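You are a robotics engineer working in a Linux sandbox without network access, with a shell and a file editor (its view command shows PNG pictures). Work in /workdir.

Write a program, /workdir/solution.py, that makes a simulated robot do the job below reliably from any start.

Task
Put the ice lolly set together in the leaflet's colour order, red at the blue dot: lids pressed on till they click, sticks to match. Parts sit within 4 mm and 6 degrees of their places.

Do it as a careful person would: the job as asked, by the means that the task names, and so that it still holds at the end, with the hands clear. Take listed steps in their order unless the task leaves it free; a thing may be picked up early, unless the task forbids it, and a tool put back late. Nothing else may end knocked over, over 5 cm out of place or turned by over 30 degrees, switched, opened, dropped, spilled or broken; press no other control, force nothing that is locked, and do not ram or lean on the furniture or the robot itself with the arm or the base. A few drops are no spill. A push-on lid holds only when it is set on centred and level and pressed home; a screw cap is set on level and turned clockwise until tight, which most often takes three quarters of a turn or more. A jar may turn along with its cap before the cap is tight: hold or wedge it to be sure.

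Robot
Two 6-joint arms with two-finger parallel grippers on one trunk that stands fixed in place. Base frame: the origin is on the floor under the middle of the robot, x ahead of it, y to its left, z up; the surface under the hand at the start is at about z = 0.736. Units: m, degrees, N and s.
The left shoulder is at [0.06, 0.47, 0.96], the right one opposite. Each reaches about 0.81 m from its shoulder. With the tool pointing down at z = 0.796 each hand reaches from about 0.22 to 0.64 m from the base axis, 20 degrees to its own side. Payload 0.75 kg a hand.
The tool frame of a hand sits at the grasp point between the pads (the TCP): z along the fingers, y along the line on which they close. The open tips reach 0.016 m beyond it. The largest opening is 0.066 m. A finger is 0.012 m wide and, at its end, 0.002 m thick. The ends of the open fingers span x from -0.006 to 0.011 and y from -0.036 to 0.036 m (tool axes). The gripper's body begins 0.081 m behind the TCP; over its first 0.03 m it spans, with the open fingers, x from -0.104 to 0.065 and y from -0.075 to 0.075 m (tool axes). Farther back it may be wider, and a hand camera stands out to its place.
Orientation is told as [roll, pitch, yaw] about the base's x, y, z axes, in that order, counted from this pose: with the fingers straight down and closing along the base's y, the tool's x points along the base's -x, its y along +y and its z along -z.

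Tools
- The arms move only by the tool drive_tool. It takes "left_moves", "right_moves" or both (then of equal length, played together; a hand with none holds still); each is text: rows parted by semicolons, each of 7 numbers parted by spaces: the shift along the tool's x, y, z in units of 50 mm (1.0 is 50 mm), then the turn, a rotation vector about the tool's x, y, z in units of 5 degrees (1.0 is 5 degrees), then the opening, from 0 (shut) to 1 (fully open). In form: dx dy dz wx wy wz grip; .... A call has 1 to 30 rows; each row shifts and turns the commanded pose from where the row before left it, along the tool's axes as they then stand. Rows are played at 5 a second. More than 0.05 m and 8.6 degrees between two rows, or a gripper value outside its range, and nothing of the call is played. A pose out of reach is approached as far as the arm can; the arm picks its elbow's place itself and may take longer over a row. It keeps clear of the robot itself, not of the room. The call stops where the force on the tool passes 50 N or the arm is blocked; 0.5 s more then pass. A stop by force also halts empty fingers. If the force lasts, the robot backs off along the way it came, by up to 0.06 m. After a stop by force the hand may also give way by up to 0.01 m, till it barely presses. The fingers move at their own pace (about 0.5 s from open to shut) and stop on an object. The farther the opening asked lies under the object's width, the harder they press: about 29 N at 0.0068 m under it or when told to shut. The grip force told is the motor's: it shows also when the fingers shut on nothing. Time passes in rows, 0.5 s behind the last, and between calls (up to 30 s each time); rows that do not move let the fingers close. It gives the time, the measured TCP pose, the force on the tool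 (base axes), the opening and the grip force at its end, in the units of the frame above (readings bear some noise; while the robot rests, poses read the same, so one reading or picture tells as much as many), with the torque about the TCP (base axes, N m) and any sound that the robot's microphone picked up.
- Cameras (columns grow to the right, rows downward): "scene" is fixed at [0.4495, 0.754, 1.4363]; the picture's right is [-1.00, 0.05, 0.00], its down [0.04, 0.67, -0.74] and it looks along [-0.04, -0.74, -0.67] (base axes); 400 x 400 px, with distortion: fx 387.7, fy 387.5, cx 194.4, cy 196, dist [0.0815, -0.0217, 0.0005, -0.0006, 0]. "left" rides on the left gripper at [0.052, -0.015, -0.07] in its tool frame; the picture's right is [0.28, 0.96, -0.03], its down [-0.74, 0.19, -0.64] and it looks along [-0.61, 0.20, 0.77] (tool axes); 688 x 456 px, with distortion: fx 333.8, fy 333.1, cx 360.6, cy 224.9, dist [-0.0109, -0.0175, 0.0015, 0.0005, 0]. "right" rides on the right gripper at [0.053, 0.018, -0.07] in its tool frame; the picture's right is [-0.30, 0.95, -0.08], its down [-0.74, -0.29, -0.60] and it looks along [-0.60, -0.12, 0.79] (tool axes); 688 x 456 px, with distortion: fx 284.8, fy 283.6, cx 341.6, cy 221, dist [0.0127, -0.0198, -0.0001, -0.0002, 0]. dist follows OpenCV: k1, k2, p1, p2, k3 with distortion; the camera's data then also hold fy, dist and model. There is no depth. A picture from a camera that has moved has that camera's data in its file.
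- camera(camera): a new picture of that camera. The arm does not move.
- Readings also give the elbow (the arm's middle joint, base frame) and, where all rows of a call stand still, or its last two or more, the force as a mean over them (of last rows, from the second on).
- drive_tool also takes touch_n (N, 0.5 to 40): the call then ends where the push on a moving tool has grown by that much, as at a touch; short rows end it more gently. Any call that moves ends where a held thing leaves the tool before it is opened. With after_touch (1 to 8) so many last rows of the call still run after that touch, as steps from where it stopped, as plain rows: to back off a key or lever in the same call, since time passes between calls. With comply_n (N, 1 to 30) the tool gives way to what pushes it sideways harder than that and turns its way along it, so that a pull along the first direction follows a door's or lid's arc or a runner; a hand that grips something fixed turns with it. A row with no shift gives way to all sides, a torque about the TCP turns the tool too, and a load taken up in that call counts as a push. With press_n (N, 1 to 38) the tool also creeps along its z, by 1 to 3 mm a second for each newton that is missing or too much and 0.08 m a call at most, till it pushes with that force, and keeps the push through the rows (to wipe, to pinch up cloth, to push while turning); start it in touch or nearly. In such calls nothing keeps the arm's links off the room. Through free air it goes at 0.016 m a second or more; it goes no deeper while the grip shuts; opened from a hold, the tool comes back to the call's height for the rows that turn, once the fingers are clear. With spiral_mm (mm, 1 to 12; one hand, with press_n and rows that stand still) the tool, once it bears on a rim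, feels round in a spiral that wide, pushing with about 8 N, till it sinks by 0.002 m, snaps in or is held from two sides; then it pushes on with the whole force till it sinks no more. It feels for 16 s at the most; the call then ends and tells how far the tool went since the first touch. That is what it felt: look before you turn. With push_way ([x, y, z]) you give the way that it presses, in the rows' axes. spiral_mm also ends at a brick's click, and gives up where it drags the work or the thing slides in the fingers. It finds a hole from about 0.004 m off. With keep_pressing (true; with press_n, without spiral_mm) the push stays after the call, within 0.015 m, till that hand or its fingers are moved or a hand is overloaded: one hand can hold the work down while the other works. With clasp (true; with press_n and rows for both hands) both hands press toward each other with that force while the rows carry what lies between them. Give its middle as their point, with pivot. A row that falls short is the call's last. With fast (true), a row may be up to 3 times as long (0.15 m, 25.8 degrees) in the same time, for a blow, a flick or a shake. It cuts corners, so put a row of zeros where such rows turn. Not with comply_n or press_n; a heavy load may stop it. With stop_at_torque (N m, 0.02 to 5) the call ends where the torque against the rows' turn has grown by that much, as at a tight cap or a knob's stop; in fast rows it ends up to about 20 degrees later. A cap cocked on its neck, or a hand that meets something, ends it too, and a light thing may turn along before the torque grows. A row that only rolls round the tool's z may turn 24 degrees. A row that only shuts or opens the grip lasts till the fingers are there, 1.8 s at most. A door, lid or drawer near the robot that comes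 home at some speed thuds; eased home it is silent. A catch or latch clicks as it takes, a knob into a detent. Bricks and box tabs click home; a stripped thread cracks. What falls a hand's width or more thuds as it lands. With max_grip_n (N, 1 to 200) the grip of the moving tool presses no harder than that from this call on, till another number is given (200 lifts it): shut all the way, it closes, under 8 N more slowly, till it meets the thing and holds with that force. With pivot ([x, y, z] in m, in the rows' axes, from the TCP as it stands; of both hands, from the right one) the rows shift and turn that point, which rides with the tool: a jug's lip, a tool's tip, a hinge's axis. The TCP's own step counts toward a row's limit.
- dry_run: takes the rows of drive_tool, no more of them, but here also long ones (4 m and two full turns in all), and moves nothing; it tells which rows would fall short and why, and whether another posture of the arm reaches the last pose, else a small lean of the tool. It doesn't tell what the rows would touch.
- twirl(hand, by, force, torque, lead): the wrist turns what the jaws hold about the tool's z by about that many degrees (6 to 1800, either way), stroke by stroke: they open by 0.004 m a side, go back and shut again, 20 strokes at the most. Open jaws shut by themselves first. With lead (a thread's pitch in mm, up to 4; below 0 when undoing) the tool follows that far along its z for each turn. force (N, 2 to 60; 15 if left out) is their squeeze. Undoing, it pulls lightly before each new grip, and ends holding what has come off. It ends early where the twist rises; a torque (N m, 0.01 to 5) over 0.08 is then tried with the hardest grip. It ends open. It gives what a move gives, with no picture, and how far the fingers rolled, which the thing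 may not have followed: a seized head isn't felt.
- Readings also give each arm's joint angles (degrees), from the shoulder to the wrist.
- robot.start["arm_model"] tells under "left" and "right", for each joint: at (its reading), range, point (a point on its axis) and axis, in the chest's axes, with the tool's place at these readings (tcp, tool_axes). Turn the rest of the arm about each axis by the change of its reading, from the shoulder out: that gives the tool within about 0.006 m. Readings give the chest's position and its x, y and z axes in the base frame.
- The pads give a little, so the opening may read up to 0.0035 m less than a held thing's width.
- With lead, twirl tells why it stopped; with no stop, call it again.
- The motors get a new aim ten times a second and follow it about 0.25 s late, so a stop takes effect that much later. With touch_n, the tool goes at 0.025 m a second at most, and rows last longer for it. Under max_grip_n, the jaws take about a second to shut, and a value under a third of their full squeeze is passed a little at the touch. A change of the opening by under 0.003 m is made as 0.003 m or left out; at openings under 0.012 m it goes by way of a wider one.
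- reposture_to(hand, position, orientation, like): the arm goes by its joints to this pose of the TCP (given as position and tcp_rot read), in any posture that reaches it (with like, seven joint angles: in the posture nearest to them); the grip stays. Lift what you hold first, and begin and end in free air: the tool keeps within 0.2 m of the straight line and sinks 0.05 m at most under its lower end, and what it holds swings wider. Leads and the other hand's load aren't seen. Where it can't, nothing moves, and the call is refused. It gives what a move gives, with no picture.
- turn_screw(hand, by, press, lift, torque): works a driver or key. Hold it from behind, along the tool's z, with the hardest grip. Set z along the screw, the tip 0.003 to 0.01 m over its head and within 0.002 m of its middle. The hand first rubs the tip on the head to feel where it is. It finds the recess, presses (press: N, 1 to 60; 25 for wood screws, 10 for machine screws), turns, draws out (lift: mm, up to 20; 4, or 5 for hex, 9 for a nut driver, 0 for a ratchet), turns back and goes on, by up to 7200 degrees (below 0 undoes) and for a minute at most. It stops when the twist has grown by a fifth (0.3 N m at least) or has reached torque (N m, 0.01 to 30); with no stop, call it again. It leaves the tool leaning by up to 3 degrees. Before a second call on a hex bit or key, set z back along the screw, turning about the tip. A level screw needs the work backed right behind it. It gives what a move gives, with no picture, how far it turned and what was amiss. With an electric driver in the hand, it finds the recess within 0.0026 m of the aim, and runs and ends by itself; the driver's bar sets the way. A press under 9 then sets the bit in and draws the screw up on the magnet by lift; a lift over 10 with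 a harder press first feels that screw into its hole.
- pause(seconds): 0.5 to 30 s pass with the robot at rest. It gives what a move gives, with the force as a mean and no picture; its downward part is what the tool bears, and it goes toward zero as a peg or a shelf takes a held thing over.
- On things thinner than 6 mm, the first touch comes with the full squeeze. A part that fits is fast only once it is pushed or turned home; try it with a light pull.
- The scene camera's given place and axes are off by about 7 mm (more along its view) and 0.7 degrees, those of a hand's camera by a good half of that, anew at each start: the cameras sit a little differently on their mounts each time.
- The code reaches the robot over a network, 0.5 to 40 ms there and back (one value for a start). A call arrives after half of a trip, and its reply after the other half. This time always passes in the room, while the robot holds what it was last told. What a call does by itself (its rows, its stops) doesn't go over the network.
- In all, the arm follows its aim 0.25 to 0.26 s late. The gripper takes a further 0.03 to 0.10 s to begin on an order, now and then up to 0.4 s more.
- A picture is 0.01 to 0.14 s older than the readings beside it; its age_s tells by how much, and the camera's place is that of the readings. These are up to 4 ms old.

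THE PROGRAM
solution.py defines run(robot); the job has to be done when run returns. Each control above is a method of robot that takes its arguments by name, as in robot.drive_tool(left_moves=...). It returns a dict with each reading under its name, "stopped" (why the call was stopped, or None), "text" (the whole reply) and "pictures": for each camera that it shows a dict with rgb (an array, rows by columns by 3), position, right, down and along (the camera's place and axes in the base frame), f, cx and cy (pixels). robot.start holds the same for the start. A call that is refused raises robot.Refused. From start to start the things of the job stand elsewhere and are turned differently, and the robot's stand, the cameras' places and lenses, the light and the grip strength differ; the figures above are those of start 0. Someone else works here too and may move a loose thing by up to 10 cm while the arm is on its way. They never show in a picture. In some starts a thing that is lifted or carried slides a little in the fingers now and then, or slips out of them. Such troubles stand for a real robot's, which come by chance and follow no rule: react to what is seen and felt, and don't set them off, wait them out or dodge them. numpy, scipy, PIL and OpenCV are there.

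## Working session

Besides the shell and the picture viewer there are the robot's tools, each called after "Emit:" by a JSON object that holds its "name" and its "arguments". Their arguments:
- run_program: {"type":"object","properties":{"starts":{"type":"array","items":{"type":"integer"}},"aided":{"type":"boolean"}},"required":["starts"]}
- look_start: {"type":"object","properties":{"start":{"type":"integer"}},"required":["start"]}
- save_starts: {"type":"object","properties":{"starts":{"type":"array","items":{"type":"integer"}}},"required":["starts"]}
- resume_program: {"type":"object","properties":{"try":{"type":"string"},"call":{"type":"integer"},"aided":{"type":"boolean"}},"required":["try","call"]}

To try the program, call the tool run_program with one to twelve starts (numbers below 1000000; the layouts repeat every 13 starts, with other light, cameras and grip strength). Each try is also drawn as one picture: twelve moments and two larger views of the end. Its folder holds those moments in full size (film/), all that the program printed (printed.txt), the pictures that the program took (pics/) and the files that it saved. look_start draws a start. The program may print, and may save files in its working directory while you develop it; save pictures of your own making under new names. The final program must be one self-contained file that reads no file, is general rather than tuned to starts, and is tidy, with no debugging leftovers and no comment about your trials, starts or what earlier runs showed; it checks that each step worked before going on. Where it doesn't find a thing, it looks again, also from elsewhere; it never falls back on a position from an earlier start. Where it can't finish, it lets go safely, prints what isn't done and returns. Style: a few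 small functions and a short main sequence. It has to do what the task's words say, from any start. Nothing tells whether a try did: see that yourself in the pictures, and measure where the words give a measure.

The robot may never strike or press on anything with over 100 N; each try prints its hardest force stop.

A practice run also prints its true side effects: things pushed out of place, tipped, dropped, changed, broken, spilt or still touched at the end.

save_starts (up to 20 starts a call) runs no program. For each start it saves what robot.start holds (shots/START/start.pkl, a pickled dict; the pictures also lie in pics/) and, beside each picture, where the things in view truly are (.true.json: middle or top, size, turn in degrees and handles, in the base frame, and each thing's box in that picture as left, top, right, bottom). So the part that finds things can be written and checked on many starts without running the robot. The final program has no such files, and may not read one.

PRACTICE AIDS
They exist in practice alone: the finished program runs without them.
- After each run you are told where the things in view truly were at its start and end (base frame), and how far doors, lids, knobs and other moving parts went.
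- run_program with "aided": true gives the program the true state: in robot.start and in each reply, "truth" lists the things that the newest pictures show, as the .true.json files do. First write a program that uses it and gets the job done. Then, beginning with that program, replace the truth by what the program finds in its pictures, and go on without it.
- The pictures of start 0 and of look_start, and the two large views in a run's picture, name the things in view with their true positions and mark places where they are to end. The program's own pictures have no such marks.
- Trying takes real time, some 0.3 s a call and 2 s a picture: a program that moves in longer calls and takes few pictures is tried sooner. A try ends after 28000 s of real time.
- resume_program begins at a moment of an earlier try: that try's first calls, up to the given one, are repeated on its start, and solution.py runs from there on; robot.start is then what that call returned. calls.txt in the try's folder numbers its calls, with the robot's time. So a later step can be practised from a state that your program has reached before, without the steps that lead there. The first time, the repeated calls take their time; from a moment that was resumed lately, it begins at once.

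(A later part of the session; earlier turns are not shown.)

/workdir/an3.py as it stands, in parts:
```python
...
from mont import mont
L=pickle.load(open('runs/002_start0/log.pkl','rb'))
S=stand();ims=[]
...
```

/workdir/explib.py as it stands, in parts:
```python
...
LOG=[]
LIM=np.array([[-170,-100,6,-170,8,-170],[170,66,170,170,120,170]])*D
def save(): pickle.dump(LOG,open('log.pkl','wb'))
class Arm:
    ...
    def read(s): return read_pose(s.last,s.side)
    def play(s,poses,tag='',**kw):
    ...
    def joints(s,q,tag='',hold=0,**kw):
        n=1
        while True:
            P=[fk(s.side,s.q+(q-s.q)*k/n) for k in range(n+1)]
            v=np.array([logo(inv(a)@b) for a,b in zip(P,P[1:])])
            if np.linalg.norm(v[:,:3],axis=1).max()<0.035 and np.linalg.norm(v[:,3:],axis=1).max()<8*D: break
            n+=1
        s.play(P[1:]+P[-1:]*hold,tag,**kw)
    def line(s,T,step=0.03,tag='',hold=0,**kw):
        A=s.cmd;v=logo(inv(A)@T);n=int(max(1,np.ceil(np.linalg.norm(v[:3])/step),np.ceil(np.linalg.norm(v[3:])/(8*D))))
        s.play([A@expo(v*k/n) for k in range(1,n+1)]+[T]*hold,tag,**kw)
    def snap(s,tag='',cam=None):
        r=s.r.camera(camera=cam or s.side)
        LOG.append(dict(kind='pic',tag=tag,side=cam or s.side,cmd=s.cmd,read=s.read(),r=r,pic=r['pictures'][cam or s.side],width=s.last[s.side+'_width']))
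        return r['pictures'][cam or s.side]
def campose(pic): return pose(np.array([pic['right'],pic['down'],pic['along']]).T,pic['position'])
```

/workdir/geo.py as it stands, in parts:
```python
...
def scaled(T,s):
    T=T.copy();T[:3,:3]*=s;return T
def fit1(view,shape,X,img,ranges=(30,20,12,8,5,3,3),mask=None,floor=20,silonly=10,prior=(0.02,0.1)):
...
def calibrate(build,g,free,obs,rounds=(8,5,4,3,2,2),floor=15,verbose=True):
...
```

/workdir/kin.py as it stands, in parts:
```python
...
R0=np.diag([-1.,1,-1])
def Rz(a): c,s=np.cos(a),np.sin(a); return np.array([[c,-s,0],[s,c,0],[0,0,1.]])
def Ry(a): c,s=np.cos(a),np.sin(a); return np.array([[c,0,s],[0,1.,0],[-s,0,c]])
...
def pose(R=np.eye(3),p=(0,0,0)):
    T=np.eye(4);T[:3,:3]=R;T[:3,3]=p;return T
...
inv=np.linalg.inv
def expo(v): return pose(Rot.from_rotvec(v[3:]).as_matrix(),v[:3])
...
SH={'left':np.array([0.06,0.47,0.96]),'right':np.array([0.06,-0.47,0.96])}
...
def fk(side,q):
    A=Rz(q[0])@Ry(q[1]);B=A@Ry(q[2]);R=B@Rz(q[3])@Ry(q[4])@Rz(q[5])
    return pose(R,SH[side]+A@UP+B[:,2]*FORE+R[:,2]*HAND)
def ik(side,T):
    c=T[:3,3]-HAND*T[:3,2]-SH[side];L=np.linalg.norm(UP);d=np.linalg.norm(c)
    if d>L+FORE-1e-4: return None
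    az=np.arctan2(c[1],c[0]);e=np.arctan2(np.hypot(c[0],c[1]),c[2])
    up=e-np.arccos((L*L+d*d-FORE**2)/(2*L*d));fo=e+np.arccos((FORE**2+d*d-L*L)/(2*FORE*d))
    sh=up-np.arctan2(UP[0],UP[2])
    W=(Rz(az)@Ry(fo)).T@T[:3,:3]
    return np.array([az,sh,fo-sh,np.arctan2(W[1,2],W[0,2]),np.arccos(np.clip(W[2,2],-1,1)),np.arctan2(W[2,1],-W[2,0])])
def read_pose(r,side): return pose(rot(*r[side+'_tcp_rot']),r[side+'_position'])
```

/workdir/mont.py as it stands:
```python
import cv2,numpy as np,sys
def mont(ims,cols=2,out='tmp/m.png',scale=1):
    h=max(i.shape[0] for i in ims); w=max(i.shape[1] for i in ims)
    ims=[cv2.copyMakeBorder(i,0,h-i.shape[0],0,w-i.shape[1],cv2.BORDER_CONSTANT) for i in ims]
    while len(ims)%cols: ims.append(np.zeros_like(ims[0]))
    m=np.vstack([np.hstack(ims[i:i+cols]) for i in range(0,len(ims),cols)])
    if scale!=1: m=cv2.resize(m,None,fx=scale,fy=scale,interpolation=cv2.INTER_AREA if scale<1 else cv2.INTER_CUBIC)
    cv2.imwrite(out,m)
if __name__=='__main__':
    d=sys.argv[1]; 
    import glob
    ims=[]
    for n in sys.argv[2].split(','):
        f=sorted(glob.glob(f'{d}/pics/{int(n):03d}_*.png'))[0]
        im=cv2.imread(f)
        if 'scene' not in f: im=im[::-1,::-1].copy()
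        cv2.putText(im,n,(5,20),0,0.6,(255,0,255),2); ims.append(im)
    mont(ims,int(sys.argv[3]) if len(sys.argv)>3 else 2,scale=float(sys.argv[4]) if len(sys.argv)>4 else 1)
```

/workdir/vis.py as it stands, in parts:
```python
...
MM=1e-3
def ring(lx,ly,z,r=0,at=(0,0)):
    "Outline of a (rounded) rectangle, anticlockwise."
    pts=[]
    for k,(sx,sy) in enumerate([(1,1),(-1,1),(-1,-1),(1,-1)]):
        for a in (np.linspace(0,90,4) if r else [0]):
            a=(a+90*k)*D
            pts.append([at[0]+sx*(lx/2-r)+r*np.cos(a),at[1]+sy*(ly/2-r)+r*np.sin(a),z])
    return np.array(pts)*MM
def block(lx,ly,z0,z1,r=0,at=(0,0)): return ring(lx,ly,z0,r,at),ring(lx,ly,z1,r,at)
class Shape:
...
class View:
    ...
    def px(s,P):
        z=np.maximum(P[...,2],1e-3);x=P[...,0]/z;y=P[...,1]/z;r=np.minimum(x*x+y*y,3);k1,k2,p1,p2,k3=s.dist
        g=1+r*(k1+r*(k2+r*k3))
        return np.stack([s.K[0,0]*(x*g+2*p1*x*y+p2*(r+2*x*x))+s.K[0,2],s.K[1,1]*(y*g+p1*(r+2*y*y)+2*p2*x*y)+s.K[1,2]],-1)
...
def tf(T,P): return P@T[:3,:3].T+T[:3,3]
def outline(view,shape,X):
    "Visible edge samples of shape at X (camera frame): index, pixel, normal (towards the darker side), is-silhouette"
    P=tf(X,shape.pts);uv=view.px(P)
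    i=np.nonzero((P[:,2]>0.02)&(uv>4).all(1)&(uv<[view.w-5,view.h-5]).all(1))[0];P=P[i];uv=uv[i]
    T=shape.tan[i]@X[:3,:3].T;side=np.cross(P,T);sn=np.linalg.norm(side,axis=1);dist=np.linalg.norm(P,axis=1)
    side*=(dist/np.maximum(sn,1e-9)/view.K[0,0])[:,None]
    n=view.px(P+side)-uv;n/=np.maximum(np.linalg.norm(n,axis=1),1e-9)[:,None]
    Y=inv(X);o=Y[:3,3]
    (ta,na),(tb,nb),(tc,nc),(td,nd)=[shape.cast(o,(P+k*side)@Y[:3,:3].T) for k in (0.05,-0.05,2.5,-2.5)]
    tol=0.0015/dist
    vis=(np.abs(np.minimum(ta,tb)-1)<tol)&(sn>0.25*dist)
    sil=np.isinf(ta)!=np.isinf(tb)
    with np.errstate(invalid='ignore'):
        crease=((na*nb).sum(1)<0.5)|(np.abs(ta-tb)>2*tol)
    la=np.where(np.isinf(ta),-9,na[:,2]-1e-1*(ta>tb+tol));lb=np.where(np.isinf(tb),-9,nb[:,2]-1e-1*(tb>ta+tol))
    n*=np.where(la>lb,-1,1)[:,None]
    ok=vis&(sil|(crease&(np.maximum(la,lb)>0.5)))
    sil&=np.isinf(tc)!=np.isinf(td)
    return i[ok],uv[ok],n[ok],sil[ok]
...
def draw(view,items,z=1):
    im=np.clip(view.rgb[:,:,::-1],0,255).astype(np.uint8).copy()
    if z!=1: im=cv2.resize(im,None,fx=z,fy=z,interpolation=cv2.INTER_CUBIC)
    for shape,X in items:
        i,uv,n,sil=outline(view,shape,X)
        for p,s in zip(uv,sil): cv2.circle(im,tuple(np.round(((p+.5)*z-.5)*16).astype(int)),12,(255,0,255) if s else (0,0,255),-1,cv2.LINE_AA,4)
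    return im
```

```bash
cd /workdir
cat > truth.py <<'EOF'
import json
def things(s):
    th={}
    for k in (s,s+13):
      for c in ['scene','left','right']:
        try: J=json.load(open(f'shots/{k}/pics/000_{c}.true.json'))['things']
        except FileNotFoundError: continue
        for t in J: th.setdefault((t['name'],) if 'mould' not in t['name'] else (t['name'],round(t['centre'][0],3),t['yaw']),t)
    return list(th.values())
EOF
cat > an9.py <<'EOF'
from kin import *
from truth import things
def ok(side,p,yaw,axis,lean,lift):
    for f in (0,180):
        good=True
        for dz in (0,lift):
            T=pose(Rz((yaw+axis+f)*D)@Ry(np.pi-lean*D),p+[0,0,dz]);q=ik(side,T)
            if q is None or q[2]<33*D or q[1]>67*D or q[4]<12*D or q[4]>120*D or abs(q[5])>170*D: good=False
        if good: return True
    return False
for s in range(13):
    th=things(s);st=[t for t in th if t['name']=='lolly stand'][0];sc=st['size'][0]/.292;h=st['foot_top_z'][0]
    u=Rz(st['yaw']*D)[:,0];line=f'{s}: '
    for kind,zp,zq,lift in (('drip lid',.02,.1,.04),('lolly stick',.095,.12,.065),('mould',.07,.075,.07)):
        line+='\n   '+kind[-5:].ljust(6)
        for k,col in enumerate(['red','yellow','green','blue']):
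            t=[t for t in th if t['name']==col+' '+kind][0] if kind!='mould' else [t for t in th if 'mould' in t['name']][k]
            p=np.r_[t['centre'][:2],h+zp*sc];q=np.r_[st['centre'][:2],h+zq*sc]+u*(k-1.5)*.07*sc
            def best(f):
                c=[(abs(l),side[0],a,l) for side in SH for a in (0,90) for l in range(-90,91,5) if f(side,a,l)]
                return '%s%s%d'%(min(c)[1],'se'[min(c)[2]//90],min(c)[3]) if c else '--'
            A=lambda sd,a,l:ok(sd,p,t['yaw'],a,l,.04);B=lambda sd,a,l:ok(sd,q,st['yaw'],a,l,lift)
            line+=f"{best(A)}>{best(B)} [{best(lambda *a:A(*a) and B(*a))}]".ljust(26)
    print(line)
EOF
python3 an9.py
```

```text
0: 
   p lid rs0>ls0 [rs-50]           rs0>ls0 [le-5]            rs0>ls0 [rs-5]            rs-15>rs0 [rs-15]         
   stick ls0>ls0 [ls0]             le-25>ls0 [le-25]         le-40>ls0 [le-40]         le-10>rs0 [ls-15]         
   mould ls0>ls0 [ls0]             ls0>ls0 [ls0]             ls0>ls0 [ls0]             ls0>rs0 [ls-10]           
1: 
   p lid rs0>ls0 [rs0]             rs0>rs0 [rs0]             rs0>rs0 [rs0]             rs0>rs0 [rs0]             
   stick re-15>ls0 [re-15]         re-5>rs0 [re-5]           re5>rs0 [re5]             re-20>rs0 [re-20]         
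   mould ls0>ls0 [ls0]             ls0>rs0 [ls-10]           ls0>rs0 [ls-25]           ls0>rs0 [ls-55]           
2: 
   p lid rs-15>ls0 [rs-50]         re5>ls0 [re-55]           rs0>ls0 [rs-5]            rs0>ls0 [rs0]             
   stick le-35>ls-5 [le-35]        le-45>ls0 [le-45]         le-25>ls0 [le-25]         -->ls0 [--]               
   mould ls0>ls0 [ls0]             ls0>ls0 [ls0]             ls0>ls0 [ls0]             ls0>ls0 [ls0]             
3: 
   p lid rs0>rs0 [rs0]             rs0>rs0 [rs0]             rs0>rs0 [rs0]             rs0>ls0 [rs0]             
   stick le-35>rs0 [rs-50]         rs-20>rs0 [rs-20]         le-30>rs0 [le-30]         rs-35>ls0 [rs-35]         
   mould ls0>rs0 [ls-45]           ls0>rs0 [ls-25]           ls-35>rs0 [ls-35]         le-25>ls0 [le-25]         
4: 
   p lid rs0>ls0 [rs-45]           rs0>ls0 [rs-25]           rs0>ls0 [rs-5]            rs0>rs0 [rs0]             
   stick le-15>ls0 [le-15]         le-30>ls0 [le-30]         le-5>ls0 [le-5]           le-10>rs0 [le-20]         
   mould -->ls0 [--]               ls0>ls0 [ls0]             ls-5>ls0 [ls-5]           ls0>rs0 [ls-10]           
5: 
   p lid rs0>rs0 [rs0]             re-40>rs0 [re-40]         rs0>rs0 [rs0]             rs0>ls0 [rs-15]           
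   stick re-50>rs0 [re-50]         re-35>rs0 [re-35]         le-35>rs0 [le-35]         le-50>ls0 [le-50]         
   mould ls0>rs0 [rs-30]           ls0>rs0 [ls-30]           le-15>rs0 [le-20]         ls0>ls0 [ls0]             
6: 
   p lid rs0>ls0 [rs-50]           re-35>ls0 [re-35]         rs0>ls0 [rs0]             rs0>ls0 [rs0]             
   stick ls-25>ls0 [ls-25]         re20>ls0 [ls-40]          ls0>ls0 [ls0]             ls-10>ls0 [ls-10]         
   mould ls0>ls0 [ls0]             ls0>ls0 [ls0]             ls0>ls0 [ls0]             ls0>ls0 [ls0]             
7: 
   p lid rs0>ls0 [re-40]           rs-5>ls0 [re-30]          rs0>ls0 [le-20]           rs0>ls10 [re30]           
   stick ls-45>ls0 [le-50]         ls-15>ls0 [ls-15]         ls-5>ls0 [ls-5]           ls-30>ls15 [ls30]         
   mould ls0>ls0 [ls0]             ls0>ls0 [ls0]             ls0>ls0 [ls0]             ls0>ls10 [ls10]           
8: 
   p lid rs0>ls0 [re-25]           re-35>ls0 [re-35]         rs0>ls0 [re-5]            rs0>rs-5 [rs-5]           
   stick le-35>ls0 [le-35]         re-45>ls0 [re-45]         le-25>ls0 [le-25]         le-50>re5 [--]            
   mould ls0>ls0 [ls0]             ls0>ls0 [ls0]             ls0>ls0 [ls0]             ls0>re5 [ls15]            
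9: 
   p lid rs0>rs0 [rs0]             re-5>ls-5 [rs-15]         rs0>ls0 [rs-35]           rs0>ls0 [--]              
   stick le-30>rs0 [le-45]         rs-25>ls-10 [rs-25]       le-20>ls0 [le-20]         le-40>ls0 [le-40]         
   mould ls0>rs0 [ls-25]           ls0>ls-5 [ls-5]           ls0>ls0 [ls0]             ls0>ls0 [ls0]             
10: 
   p lid rs0>ls0 [rs-10]           re-10>rs0 [re-10]         rs-20>rs0 [rs-20]         rs0>rs0 [rs0]             
   stick le-40>ls0 [le-40]         re-35>rs0 [re-35]         -->rs0 [--]               le-25>rs0 [ls-55]         
   mould ls0>ls0 [ls0]             ls0>rs0 [ls-10]           ls0>rs0 [ls-30]           ls0>rs0 [ls-55]           
11: 
   p lid ls0>ls0 [ls0]             re-25>ls0 [re-35]         rs5>ls0 [--]              rs0>ls0 [re35]            
   stick le-15>ls0 [le-15]         ls-50>ls0 [ls-50]         ls-5>ls0 [ls-5]           le-30>ls0 [le-30]         
   mould ls0>ls0 [ls0]             ls0>ls0 [ls0]             ls-30>ls0 [ls-30]         le-20>ls0 [le-20]         
12: 
   p lid rs0>ls0 [rs0]             re-20>ls0 [re-20]         rs0>ls0 [re-5]            rs0>ls-15 [re-15]         
   stick le-20>ls0 [le-20]         le-35>ls0 [le-35]         ls0>ls0 [ls0]             le-10>ls-20 [ls-20]       
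   mould ls0>ls0 [ls0]             ls0>ls0 [ls0]             ls0>ls0 [ls0]             ls0>ls-15 [ls-15]         
```

```bash
cd /workdir
cat >> explib.py <<'EOF'
def settle(a,q,n=6,tag='settle'):
    for i in range(n):
        e=q-ik(a.side,a.read()); a.joints(a.q+0.8*e,tag)
def go(a,T,n=4,line=False):
    q=ik(a.side,T)-a.off
    if line: a.line(fk(a.side,q+a.q-ik(a.side,a.read())),step=0.015)
    else: a.joints(q)
    settle(a,q,n)
def grip(a,w,**kw):
    a.grip=w/0.066; a.play([a.cmd]*2,'grip',**kw); print('grip',a.last[a.side+'_width'],a.last[a.side+'_finger_force'])
def tool(p,yaw,lean=0,roll=0): return pose(Rz(yaw*D)@Ry(np.pi-lean*D)@Rz(roll*D),p)
def aim(a,target,direction,dist,rolls=range(0,360,10),px=(0,0.25)):
    "camera looks along direction at target"
    M=a.M;z=np.array(direction,float);z/=np.linalg.norm(z);best=None
    d=np.array([px[0],-px[1],1.]);d/=np.linalg.norm(d);B=Rot.align_vectors([z],[d])[0].as_matrix()
    for r in rolls:
        C=pose(Rot.from_rotvec(z*r*D).as_matrix()@B,np.array(target)-z*dist);T=C@inv(M);q=ik(a.side,T)
        if q is None or (q<LIM[0]).any() or (q>LIM[1]).any() or q[2]<35*D or q[2]>130*D or T[2,3]<0.9 or T[2,2]>0.3 or T[2,3]-.2*T[2,2]<0.9: continue
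        c=abs(q[3])+abs(q[4]-70*D)+0.3*abs(q[5])
        if best is None or c<best[0]: best=c,q
    return None if best is None else best[1]
EOF
cat > body.py <<'EOF'
def run(robot):
    L,R=arms=[Arm(robot,'left'),Arm(robot,'right')]
    L.off=np.array([1.62,-0.2,0,-3.76,1.06,-3.05])*D;R.off=np.array([-0.11,0.51,-0.47,0.1,0.69,-0.79])*D
    for a in arms: a.M=inv(read_pose(robot.start,a.side))@campose(robot.start['pictures'][a.side])
    LOG.append(dict(kind='start',r=robot.start))
    park=np.array([0,0,85,0,90,0])*D
    for a in arms: a.joints(park,'park')
    def show(a,b,tag,p,yaws,dirs,dist,dz):
        go(a,tool(p,yaws[0]),0)
        for d in dirs:
            q=aim(b,np.array(p)+[0,0,dz],d,dist)
            if q is None: print('no aim',tag,d); continue
            b.joints(q-b.off)
            for y in yaws:
                go(a,tool(p,y),0); b.snap(tag)
        b.joints(park)
    show(R,L,'gripper',[0.33,-0.08,0.93],[0,90,180],[[0.1,-1,-0.25]],0.28,0.07)
    go(R,tool([0.376,-0.219,0.82],-9)); R.snap('lid')
    go(R,tool([0.376,-0.219,0.757],-9),line=True); R.snap('lid')
    grip(R,0); R.snap('heldlid')
    go(R,tool([0.376,-0.219,0.85],-9),0,line=True); R.snap('heldlid')
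    p=[0.33,-0.05,1.0]
    L.joints(aim(L,[0.33,-0.05,0.99],[0.1,-1,0.0],0.16)-L.off)
    for y,lean,roll in ((0,0,0),(45,0,0),(90,0,0),(80,40,0),(80,40,45),(80,40,90),(80,70,0)):
        go(R,tool(p,y,lean,roll),0); L.snap('showlid')
    L.joints(park)
    go(R,tool([0.376,-0.219,0.85],-9),0); go(R,tool([0.376,-0.219,0.759],-9),2,line=True); grip(R,0.066); go(R,tool([0.376,-0.219,0.85],-9),0,line=True); R.joints(park)
    grip(L,0.04)
    go(L,tool([0.52,0.163,0.93],-1,20)); L.snap('stick')
    go(L,tool([0.548,0.163,0.88],-1,20)); L.snap('stick')
    go(L,tool([0.548,0.163,0.846],-1,20),line=True); L.snap('stick')
    grip(L,0); L.snap('heldstick')
    go(L,tool([0.548,0.163,0.90],-1,20),0,line=True); L.snap('heldstick')
    go(L,tool([0.45,0.163,1.0],-1,20),0,line=True); L.snap('heldstick')
    show(L,R,'showstick',[0.33,0.05,1.0],[0,-45,-90],[[0.1,1,0]],0.16,-0.04)
    go(L,tool([0.45,0.163,1.0],-1,20),0)
    q=L.q.copy()
    for k in range(10): L.line(L.cmd@expo(np.array([1e-5,0,0,0,0,0])),tag='tiny')
    for j in (0,2,4):
        for k in range(24):
            q[j]+=0.08*D; L.joints(q,'fine%d'%j)
        for k in range(16):
            q[j]-=0.16*D; L.joints(q,'fineh%d'%j,hold=3)
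    save()
EOF
cat kin.py explib.py body.py > solution.py
```

```text
(no output)
```

Emit:
{"name": "run_program", "arguments": {"starts": [0], "aided": true}}

```text
start 0: the program ran to its end; ended at 233 s after 215 calls; force stops 0; side effects: wj lolly stick red is still touched; picture: runs/004_start0/film.png
truly, at the start (base frame, m): lolly stand middle [0.361, 0.069, 0.763], turned -76.0 degrees; lolly mould middle [0.496, 0.402, 0.782], turned -5.0 degrees; red lolly stick middle [0.548, 0.163, 0.802], turned -91.0 degrees; lolly mould middle [0.576, 0.262, 0.782], turned 148.0 degrees; yellow lolly stick middle [0.546, 0.057, 0.802], turned -91.0 degrees; lolly mould middle [0.395, 0.359, 0.782], turned -9.0 degrees; green lolly stick middle [0.545, 0.004, 0.802], turned -91.0 degrees; lolly mould middle [0.481, 0.313, 0.782], turned 172.0 degrees; blue lolly stick middle [0.547, 0.11, 0.802], turned -91.0 degrees; red drip lid middle [0.505, -0.21, 0.745], turned 46.0 degrees; yellow drip lid middle [0.301, -0.084, 0.745], turned -168.0 degrees; green drip lid middle [0.376, -0.219, 0.745], turned -9.0 degrees; blue drip lid middle [0.556, -0.083, 0.745], turned 3.0 degrees; stick holder middle [0.545, 0.083, 0.757], turned -91.0 degrees
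truly, at the end (base frame, m): lolly stand middle [0.361, 0.069, 0.763], turned -76.0 degrees; lolly mould middle [0.496, 0.402, 0.782], turned -5.0 degrees; red lolly stick middle [0.45, 0.157, 0.961], turned -93.0 degrees; lolly mould middle [0.576, 0.262, 0.782], turned 148.0 degrees; yellow lolly stick middle [0.542, 0.062, 0.802], turned -90.0 degrees; lolly mould middle [0.395, 0.359, 0.782], turned -9.0 degrees; green lolly stick middle [0.541, 0.009, 0.802], turned -90.0 degrees; lolly mould middle [0.481, 0.313, 0.782], turned 172.0 degrees; blue lolly stick middle [0.542, 0.115, 0.802], turned -90.0 degrees; red drip lid middle [0.505, -0.21, 0.745], turned 46.0 degrees; yellow drip lid middle [0.301, -0.084, 0.745], turned -168.0 degrees; green drip lid middle [0.377, -0.221, 0.745], turned -8.0 degrees; blue drip lid middle [0.556, -0.083, 0.745], turned 3.0 degrees; stick holder middle [0.539, 0.089, 0.757], turned -90.0 degrees; leaflet middle [0.774, 0.005, 0.872], turned -105.0 degrees
grip 0.0354 28.8
grip 0.0654 0.1
grip 0.0399 0.0
grip 0.0231 29.2
```

```bash
cd /workdir; cat > an10.py <<'EOF'
from kin import *
import pickle,cv2
from mont import mont
np.set_printoptions(suppress=True,precision=2,linewidth=250)
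L=pickle.load(open('runs/004_start0/log.pkl','rb'))
P=[e for e in L if e['kind']=='pic'];print([(i,e['tag']) for i,e in enumerate(P)])
im=lambda e:e['pic']['rgb'][::-1,::-1,::-1].copy()
mont([np.clip(255*(im(e)/255.)**0.6,0,255).astype(np.uint8) for e in P if e['tag']=='gripper'],3,out='tmp/m2.png',scale=0.8)
mont([im(e) for e in P if e['tag'] in('showlid','heldlid')],3,scale=0.8)
for tag,j in (('tiny',0),('tiny',2),('fine0',0),('fineh0',0),('fine2',2),('fineh2',2),('fine4',4),('fineh4',4),('fine0',2),('fine0',4)):
    E=[e for e in L if e['kind']=='move' and e['tag']==tag]
    m=np.array([ik('left',read_pose(e['r'],'left')) for e in E])/D;c=np.array([ik('left',e['cmd']) for e in E])/D
    print(tag,j,' '.join('%d'%round(v*100) for v in m[:,j]-c[0,j]))
EOF
python3 an10.py
```

```text
[(0, 'gripper'), (1, 'gripper'), (2, 'gripper'), (3, 'lid'), (4, 'lid'), (5, 'heldlid'), (6, 'heldlid'), (7, 'showlid'), (8, 'showlid'), (9, 'showlid'), (10, 'showlid'), (11, 'showlid'), (12, 'showlid'), (13, 'showlid'), (14, 'stick'), (15, 'stick'), (16, 'stick'), (17, 'heldstick'), (18, 'heldstick'), (19, 'heldstick'), (20, 'showstick'), (21, 'showstick'), (22, 'showstick')]
tiny 0 -4 -4 -4 -4 -3 -3 -3 -3 -3 -3
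tiny 2 -28 -28 -28 -28 -26 -26 -26 -26 -26 -26
fine0 0 -8 -8 -1 11 18 18 36 38 57 72 74 74 89 105 107 110 121 128 138 139 140 146 151 164
fineh0 0 -2 -3 -29 -28 -71 -79 -85 -97 -115 -133 -145 -165 -174 -201 -223 -242
fine2 2 -2 9 9 4 4 36 70 76 76 73 89 119 123 123 127 127 133 133 131 167 193 189 190 191
fineh2 2 21 23 27 27 16 16 17 -24 -24 -61 -94 -98 -99 -109 -142 -157
fine4 4 -37 -25 -42 -53 -46 -46 -46 -46 -46 30 30 21 21 21 21 21 37 37 33 88 87 87 87 89
fineh4 4 -55 -55 -66 -65 -137 -136 -131 -131 -158 -158 -214 -214 -215 -270 -270 -270
fine0 2 -23 -23 -15 -20 -5 -4 -9 -12 -3 -14 -12 -12 2 -3 1 1 4 -4 -8 -4 -2 2 2 13
fine0 4 13 13 8 8 5 4 3 6 -3 8 7 7 -3 0 -5 -6 -11 4 -9 0 -1 5 5 -4
```

View /workdir/tmp/m.png

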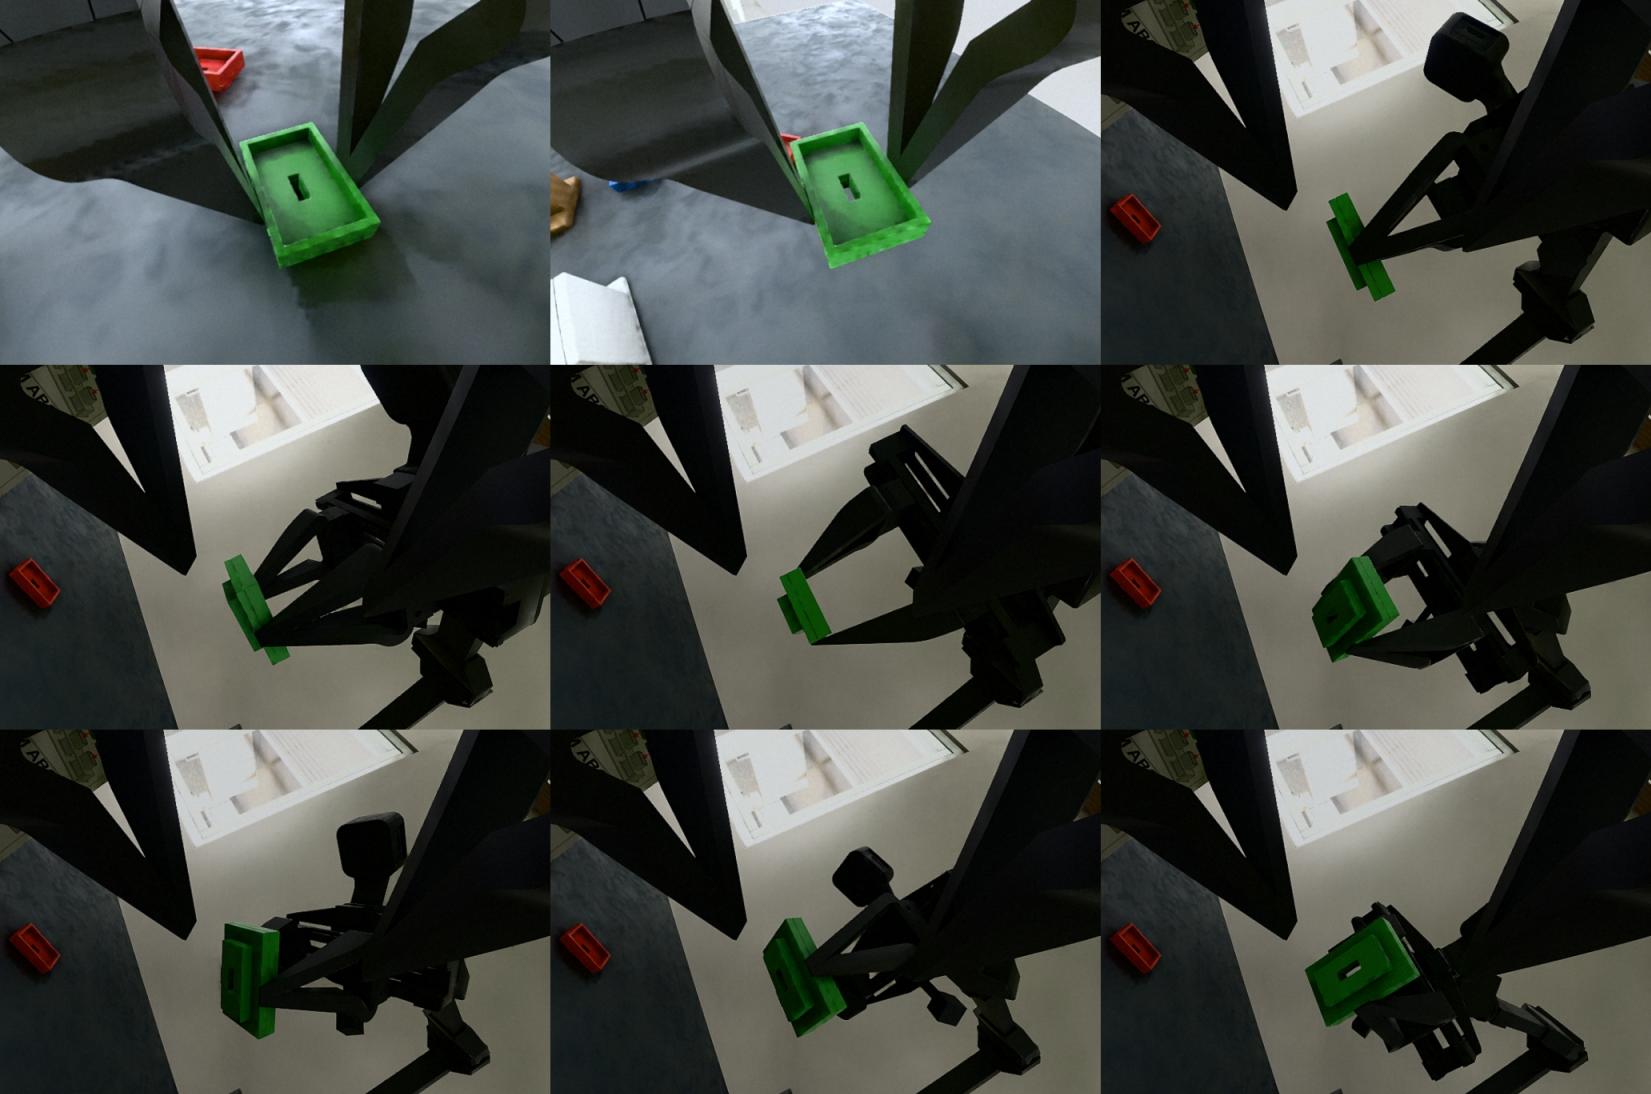

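View /workdir/tmp/m2.png

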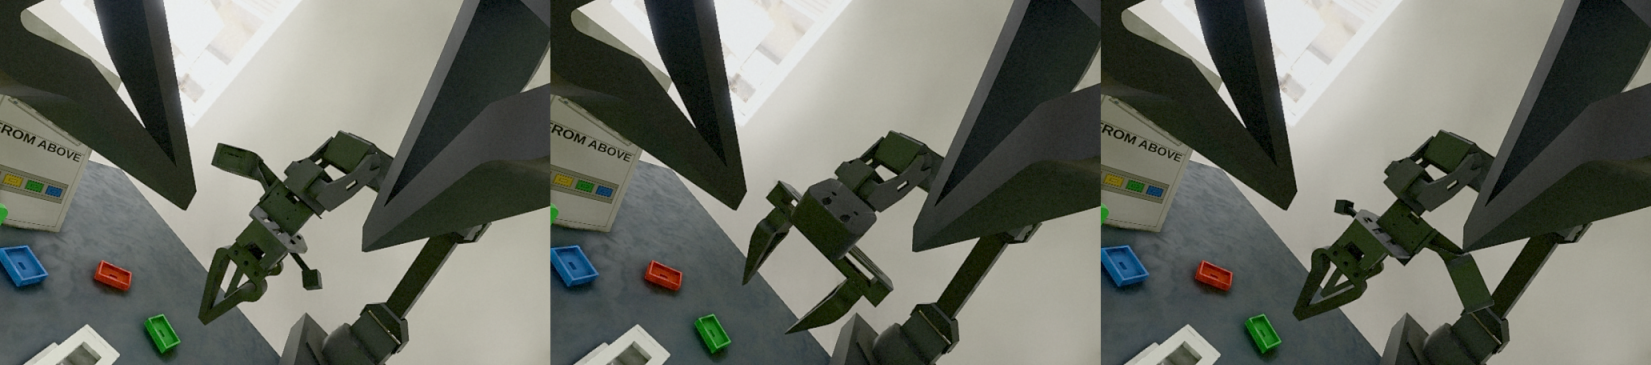

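```bash
cd /workdir
cat > an11.py <<'EOF'
from kin import *
import pickle,cv2
from mont import mont
L=pickle.load(open('runs/004_start0/log.pkl','rb'))
P=[e for e in L if e['kind']=='pic']
im=lambda e:e['pic']['rgb'][::-1,::-1,::-1].copy()
mont([im(P[i])[:,100:560] for i in (15,16,19,20,21,22)],3,scale=1)
EOF
python3 an11.py
```

```text
(no output)
```

View /workdir/tmp/m.png

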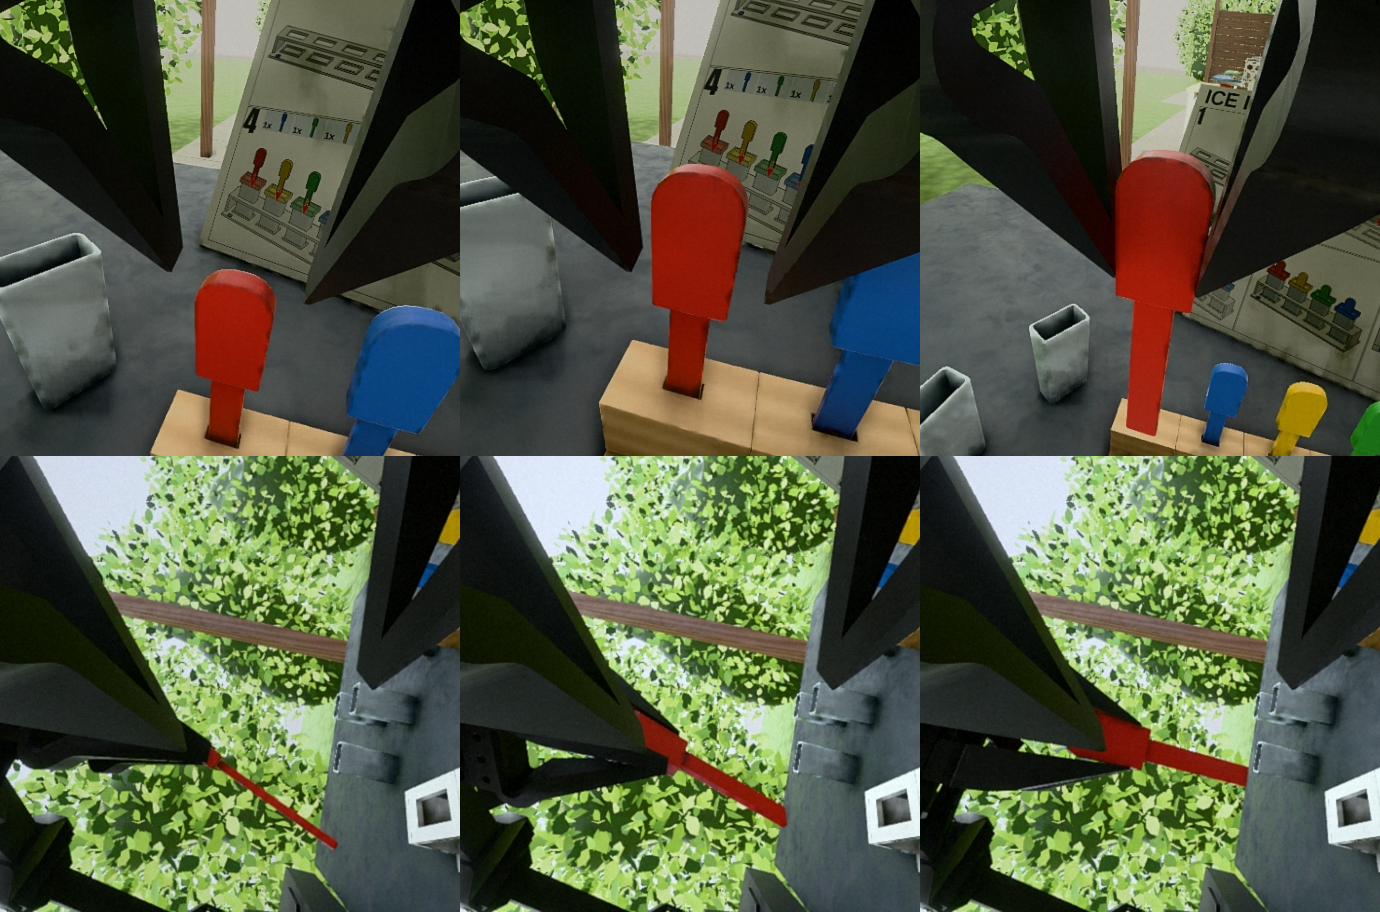

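```bash
cd /workdir; python3 - <<'EOF'
s=open('vis.py').read()
s=s.replace("crease=((na*nb).sum(1)<0.5)|(np.abs(ta-tb)>2*tol)","crease=(((na*nb).sum(1)<0.5)&(((na-nb)*(side@Y[:3,:3].T)).sum(1)>0))|(np.abs(ta-tb)>2*tol)")
open('vis.py','w').write(s)
EOF
cat > an12.py <<'EOF'
from geo import *
import pickle,sys
from mont import mont
from truth import things
OFF={'left':np.array([1.62,-0.2,0,-3.76,1.06,-3.05])*D,'right':np.array([-0.11,0.51,-0.47,0.1,0.69,-0.79])*D}
CAM={'left':np.r_[np.array([1.77,-3.38,-1.13])*MM,np.array([-0.22,0.36,0.15])*D],'right':np.r_[np.array([2.6,-0.84,0.4])*MM,np.array([0.7,-0.04,-0.05])*D]}
st=pickle.load(open('shots/0/start.pkl','rb'));sc=1.062
M={s:inv(read_pose(st,s))@View(st['pictures'][s]).T for s in SH}
def cam(v,side):
    q=ik(side,v.T@inv(M[side]));return None if q is None else fk(side,q+OFF[side])@M[side]@expo(CAM[side])
CH={'red':[1,-.5,-.5],'green':[-.5,1,-.5],'blue':[-.7,-.3,1],'yellow':[.5,.5,-1]}
L2=[dict(tag=n,side=c,pic=r['pictures'][c]) for n,c,r in pickle.load(open('runs/002_start0/log.pkl','rb'))]
L3=[e for e in pickle.load(open('runs/003_start0/log.pkl','rb')) if e['kind']=='pic' and e['tag']=='view']
L4=[e for e in pickle.load(open('runs/004_start0/log.pkl','rb')) if e['kind']=='pic']
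def fmask(v,thr=45):
    dark=(v.rgb.max(2)<thr).astype(np.uint8);return cv2.dilate(cv2.morphologyEx(dark,cv2.MORPH_OPEN,np.ones((9,9))),np.ones((7,7)))>0
def crop(o,S,z=3,half=75):
    im=draw(o['view'],[(S,o['X'])],z);c=o['view'].px(tf(o['X'],S.corners)).mean(0)
    return cv2.getRectSubPix(im,(2*half*z,2*half*z),tuple(map(float,c*z)))[::-1,::-1].copy()
def truepose(t): return scaled(pose(Rz(t['yaw']*D),t['centre'][:2]+[0.7365]),sc)
if __name__=='__main__':
    G=dict(LX=54,LY=34,H=17,PH=6,PX=40,PY=20,IX=48,IY=28,FZ=10,SX=13,SY=5)
    def lid(g,counts=None): return Shape([block(g['LX'],g['LY'],g['PH'],g['H']),block(g['PX'],g['PY'],0,g['PH']+.1)],[block(g['IX'],g['IY'],g['FZ'],g['H']+.001),block(g['SX'],g['SY'],-.001,g['FZ']+.001)],1.2,counts)
    S=lid(G);obs=[];t=[t for t in things(0) if t['name']=='green drip lid'][0];W=truepose(t)
    grasp=inv(fk('right',ik('right',L4[5]['read'])+OFF['right']))@W
    for e in L2[-4:]+L4[3:14]:
        v=View(e['pic']);img=v.rgb@np.float32(CH['green']);Wt=W
        if e['tag'] in('heldlid','showlid'):
            i=[k for k,x in enumerate(LL) if x.get('pic') is e['pic']][0] if 0 else None
        if e['tag']=='heldlid': Wt=fk('right',ik('right',e['read'])+OFF['right'])@grasp
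        if e['tag']=='showlid':
            k=[x is e for x in L4].index(True)-7;y,lean,roll=((0,0,0),(45,0,0),(90,0,0),(80,40,0),(80,40,45),(80,40,90),(80,70,0))[k]
            Wt=pose(Rz(y*D)@Ry(np.pi-lean*D)@Rz(roll*D),[0.33,-0.05,0.995])@grasp;img=img*2.5
        mask=np.zeros(img.shape,bool)
        X,f=fit1(v,S,inv(cam(v,e['side']))@Wt,img,ranges=(25,15,10,6,4,3),floor=10,prior=(0.01,0.03),silonly=8)
        obs.append(dict(view=v,img=img,mask=mask,X=X));print(e['tag'],round(f['q'],2),end=' ')
    g=calibrate(lid,G,[k for k in G if k not in('LX','H')],obs,rounds=(5,4,3,2,2,2),floor=8)
    S=lid(g);mont([crop(obs[i],S,2,100) for i in (1,3,6,7,8,10,12,14)],4)
EOF
python3 an12.py
```

```text
lid1 0.81 lid2 0.79 lid3 0.88 lid4 0.59 lid 0.82 lid 0.77 heldlid 0.67 heldlid 0.6 showlid 0.8 showlid 0.82 showlid 0.94 showlid 0.82 showlid 0.8 showlid 0.86 showlid 0.87 5 {'LY': 34.22, 'PH': 6.22, 'PX': 38.4, 'PY': 18.64, 'IX': 48.26, 'IY': 27.94, 'FZ': 10.15, 'SX': 12.73, 'SY': 4.47} mad 0.23
4 {'LY': 34.22, 'PH': 6.21, 'PX': 38.38, 'PY': 18.61, 'IX': 48.27, 'IY': 27.94, 'FZ': 10.17, 'SX': 12.7, 'SY': 4.47} mad 0.22
3 {'LY': 34.21, 'PH': 6.19, 'PX': 38.36, 'PY': 18.6, 'IX': 48.26, 'IY': 27.94, 'FZ': 10.18, 'SX': 12.68, 'SY': 4.46} mad 0.20
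2 {'LY': 34.19, 'PH': 6.18, 'PX': 38.38, 'PY': 18.57, 'IX': 48.27, 'IY': 27.93, 'FZ': 10.19, 'SX': 12.66, 'SY': 4.44} mad 0.19
2 {'LY': 34.19, 'PH': 6.17, 'PX': 38.4, 'PY': 18.57, 'IX': 48.27, 'IY': 27.94, 'FZ': 10.19, 'SX': 12.66, 'SY': 4.44} mad 0.19
2 {'LY': 34.19, 'PH': 6.16, 'PX': 38.42, 'PY': 18.57, 'IX': 48.28, 'IY': 27.94, 'FZ': 10.19, 'SX': 12.65, 'SY': 4.44} mad 0.19
```

View /workdir/tmp/m.png

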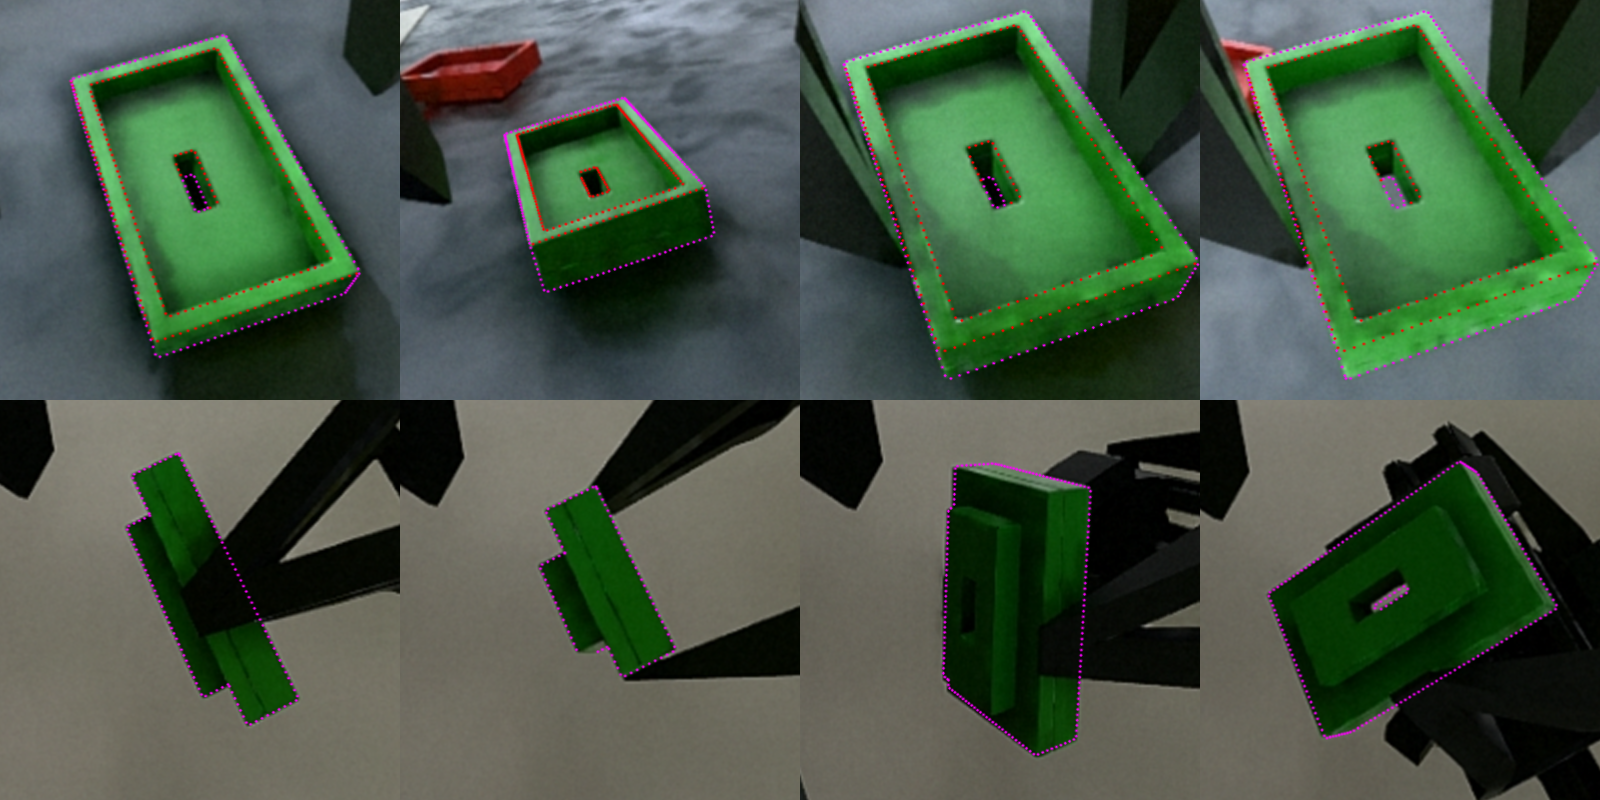

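```bash
cd /workdir
cat > an13.py <<'EOF'
from an12 import *
G=dict(BX=11,BY=3.5,BH=68,W0=22,W1=23.5,H=108,T=8,R=11.7)
def stick(g,counts=None):
    a=np.linspace(0,np.pi,9);o=np.vstack([[[g['W0']/2,g['BH']]],np.c_[g['W1']/2*np.cos(a),g['H']-g['R']+g['R']*np.sin(a)],[[-g['W0']/2,g['BH']]]])
    f=lambda y:np.c_[o[:,0],np.full(len(o),y),o[:,1]]*MM
    return Shape([block(g['BX'],g['BY'],0,g['BH']+.1),(f(-g['T']/2),f(g['T']/2))],[],1.5,counts)
S=stick(G);obs=[];t=[t for t in things(0) if t['name']=='red lolly stick'][0];W=truepose(t)@pose(p=[0,0,.008])
grasp=inv(fk('left',ik('left',L4[17]['read'])+OFF['left']))@W
for k,e in enumerate(L4[14:23]):
    v=View(e['pic']);img=v.rgb@np.float32(CH['red']);Wt=W
    if e['tag']=='heldstick': Wt=fk('left',ik('left',e['read'])+OFF['left'])@grasp
    if e['tag']=='showstick': Wt=pose(Rz((0,-45,-90)[k-6]*D)@R0,[0.33,0.05,0.995])@grasp
    mask=np.zeros(img.shape,bool)
    if k<4 or k==4: 
        uv=v.px(tf(inv(cam(v,e['side']))@Wt,S.pts))
    X,f=fit1(v,S,inv(cam(v,e['side']))@Wt,img,ranges=(25,15,10,6,4,3),floor=10,prior=(0.01,0.03),silonly=0)
    print(e['tag'],round(f['q'],2),end=' ')
    if k>=4: obs.append(dict(view=v,img=img,mask=mask,X=X))
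g=calibrate(stick,G,[k for k in G if k not in('H',)],obs,rounds=(4,3,2,2),floor=8)
S=stick(g);ims=[crop(obs[i],S,1,180) for i in (1,2,3,4)]
G=dict(LX=46,LY=26,H=85,BX=40,BY=20,R=4,IX=40,IY=20,RI=1.5)
def mould(g,counts=None): return Shape([(ring(g['BX'],g['BY'],0,g['R']),ring(g['LX'],g['LY'],g['H'],g['R']))],[(ring(g['IX']-6,g['IY']-6,4,g['RI']),ring(g['IX'],g['IY'],g['H']+.001,g['RI']))],1.5,counts)
S=mould(G);obs=[]
for e in L2+L3+L4[14:20]:
    v=View(e['pic']);img=v.rgb.mean(2);C=cam(v,e['side'])
    if C is None: continue
    for t in things(0):
        if 'mould' not in t['name']: continue
        X=inv(C)@truepose(t);uv=v.px(tf(X,S.corners))
        if X[2,3]>0.33 or X[2,3]<0.05 or (uv<5).any() or (uv>[683,451]).any(): continue
        mask=np.zeros(img.shape,bool)
        X,f=fit1(v,S,X,img,ranges=(6,4,3),floor=20,prior=(0.003,0.01),silonly=100)
        if f and f['q']>0.4: obs.append(dict(view=v,img=img,mask=mask,X=X))
print(len(obs))
g=calibrate(mould,G,[k for k in G if k not in('H',)],obs,rounds=(4,3,2,2),floor=15)
S=mould(g);obs.sort(key=lambda o:o['X'][2,3]);mont(ims+[crop(obs[i],S,2,90) for i in range(8)],4)
EOF
python3 an13.py
```

```text
stick 0.8 stick 0.72 stick 0.56 heldstick 0.49 heldstick 0.6 heldstick 0.56 showstick 0.52 showstick 0.51 showstick 0.83 4 {'BX': 11.59, 'BY': 3.24, 'BH': 68.07, 'W0': 21.45, 'W1': 22.73, 'T': 6.71, 'R': 10.12} mad 0.18
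3 {'BX': 11.65, 'BY': 3.34, 'BH': 67.73, 'W0': 21.65, 'W1': 22.99, 'T': 6.56, 'R': 9.74} mad 0.18
2 {'BX': 11.69, 'BY': 3.76, 'BH': 67.64, 'W0': 21.86, 'W1': 23.23, 'T': 6.82, 'R': 9.38} mad 0.14
2 {'BX': 11.67, 'BY': 4.02, 'BH': 67.69, 'W0': 21.89, 'W1': 23.28, 'T': 7.01, 'R': 8.82} mad 0.15
13
4 {'LX': 47.34, 'LY': 26.73, 'BX': 43.41, 'BY': 22.67, 'R': 3.87, 'IX': 40.74, 'IY': 20.6, 'RI': 1.52} mad 0.22
3 {'LX': 47.15, 'LY': 26.61, 'BX': 43.0, 'BY': 22.67, 'R': 3.75, 'IX': 40.55, 'IY': 20.6, 'RI': 1.29} mad 0.19
2 {'LX': 47.05, 'LY': 26.6, 'BX': 42.94, 'BY': 22.64, 'R': 3.75, 'IX': 40.41, 'IY': 20.43, 'RI': 1.0} mad 0.16
2 {'LX': 47.01, 'LY': 26.61, 'BX': 42.92, 'BY': 22.63, 'R': 3.78, 'IX': 40.37, 'IY': 20.33, 'RI': 0.67} mad 0.15
```

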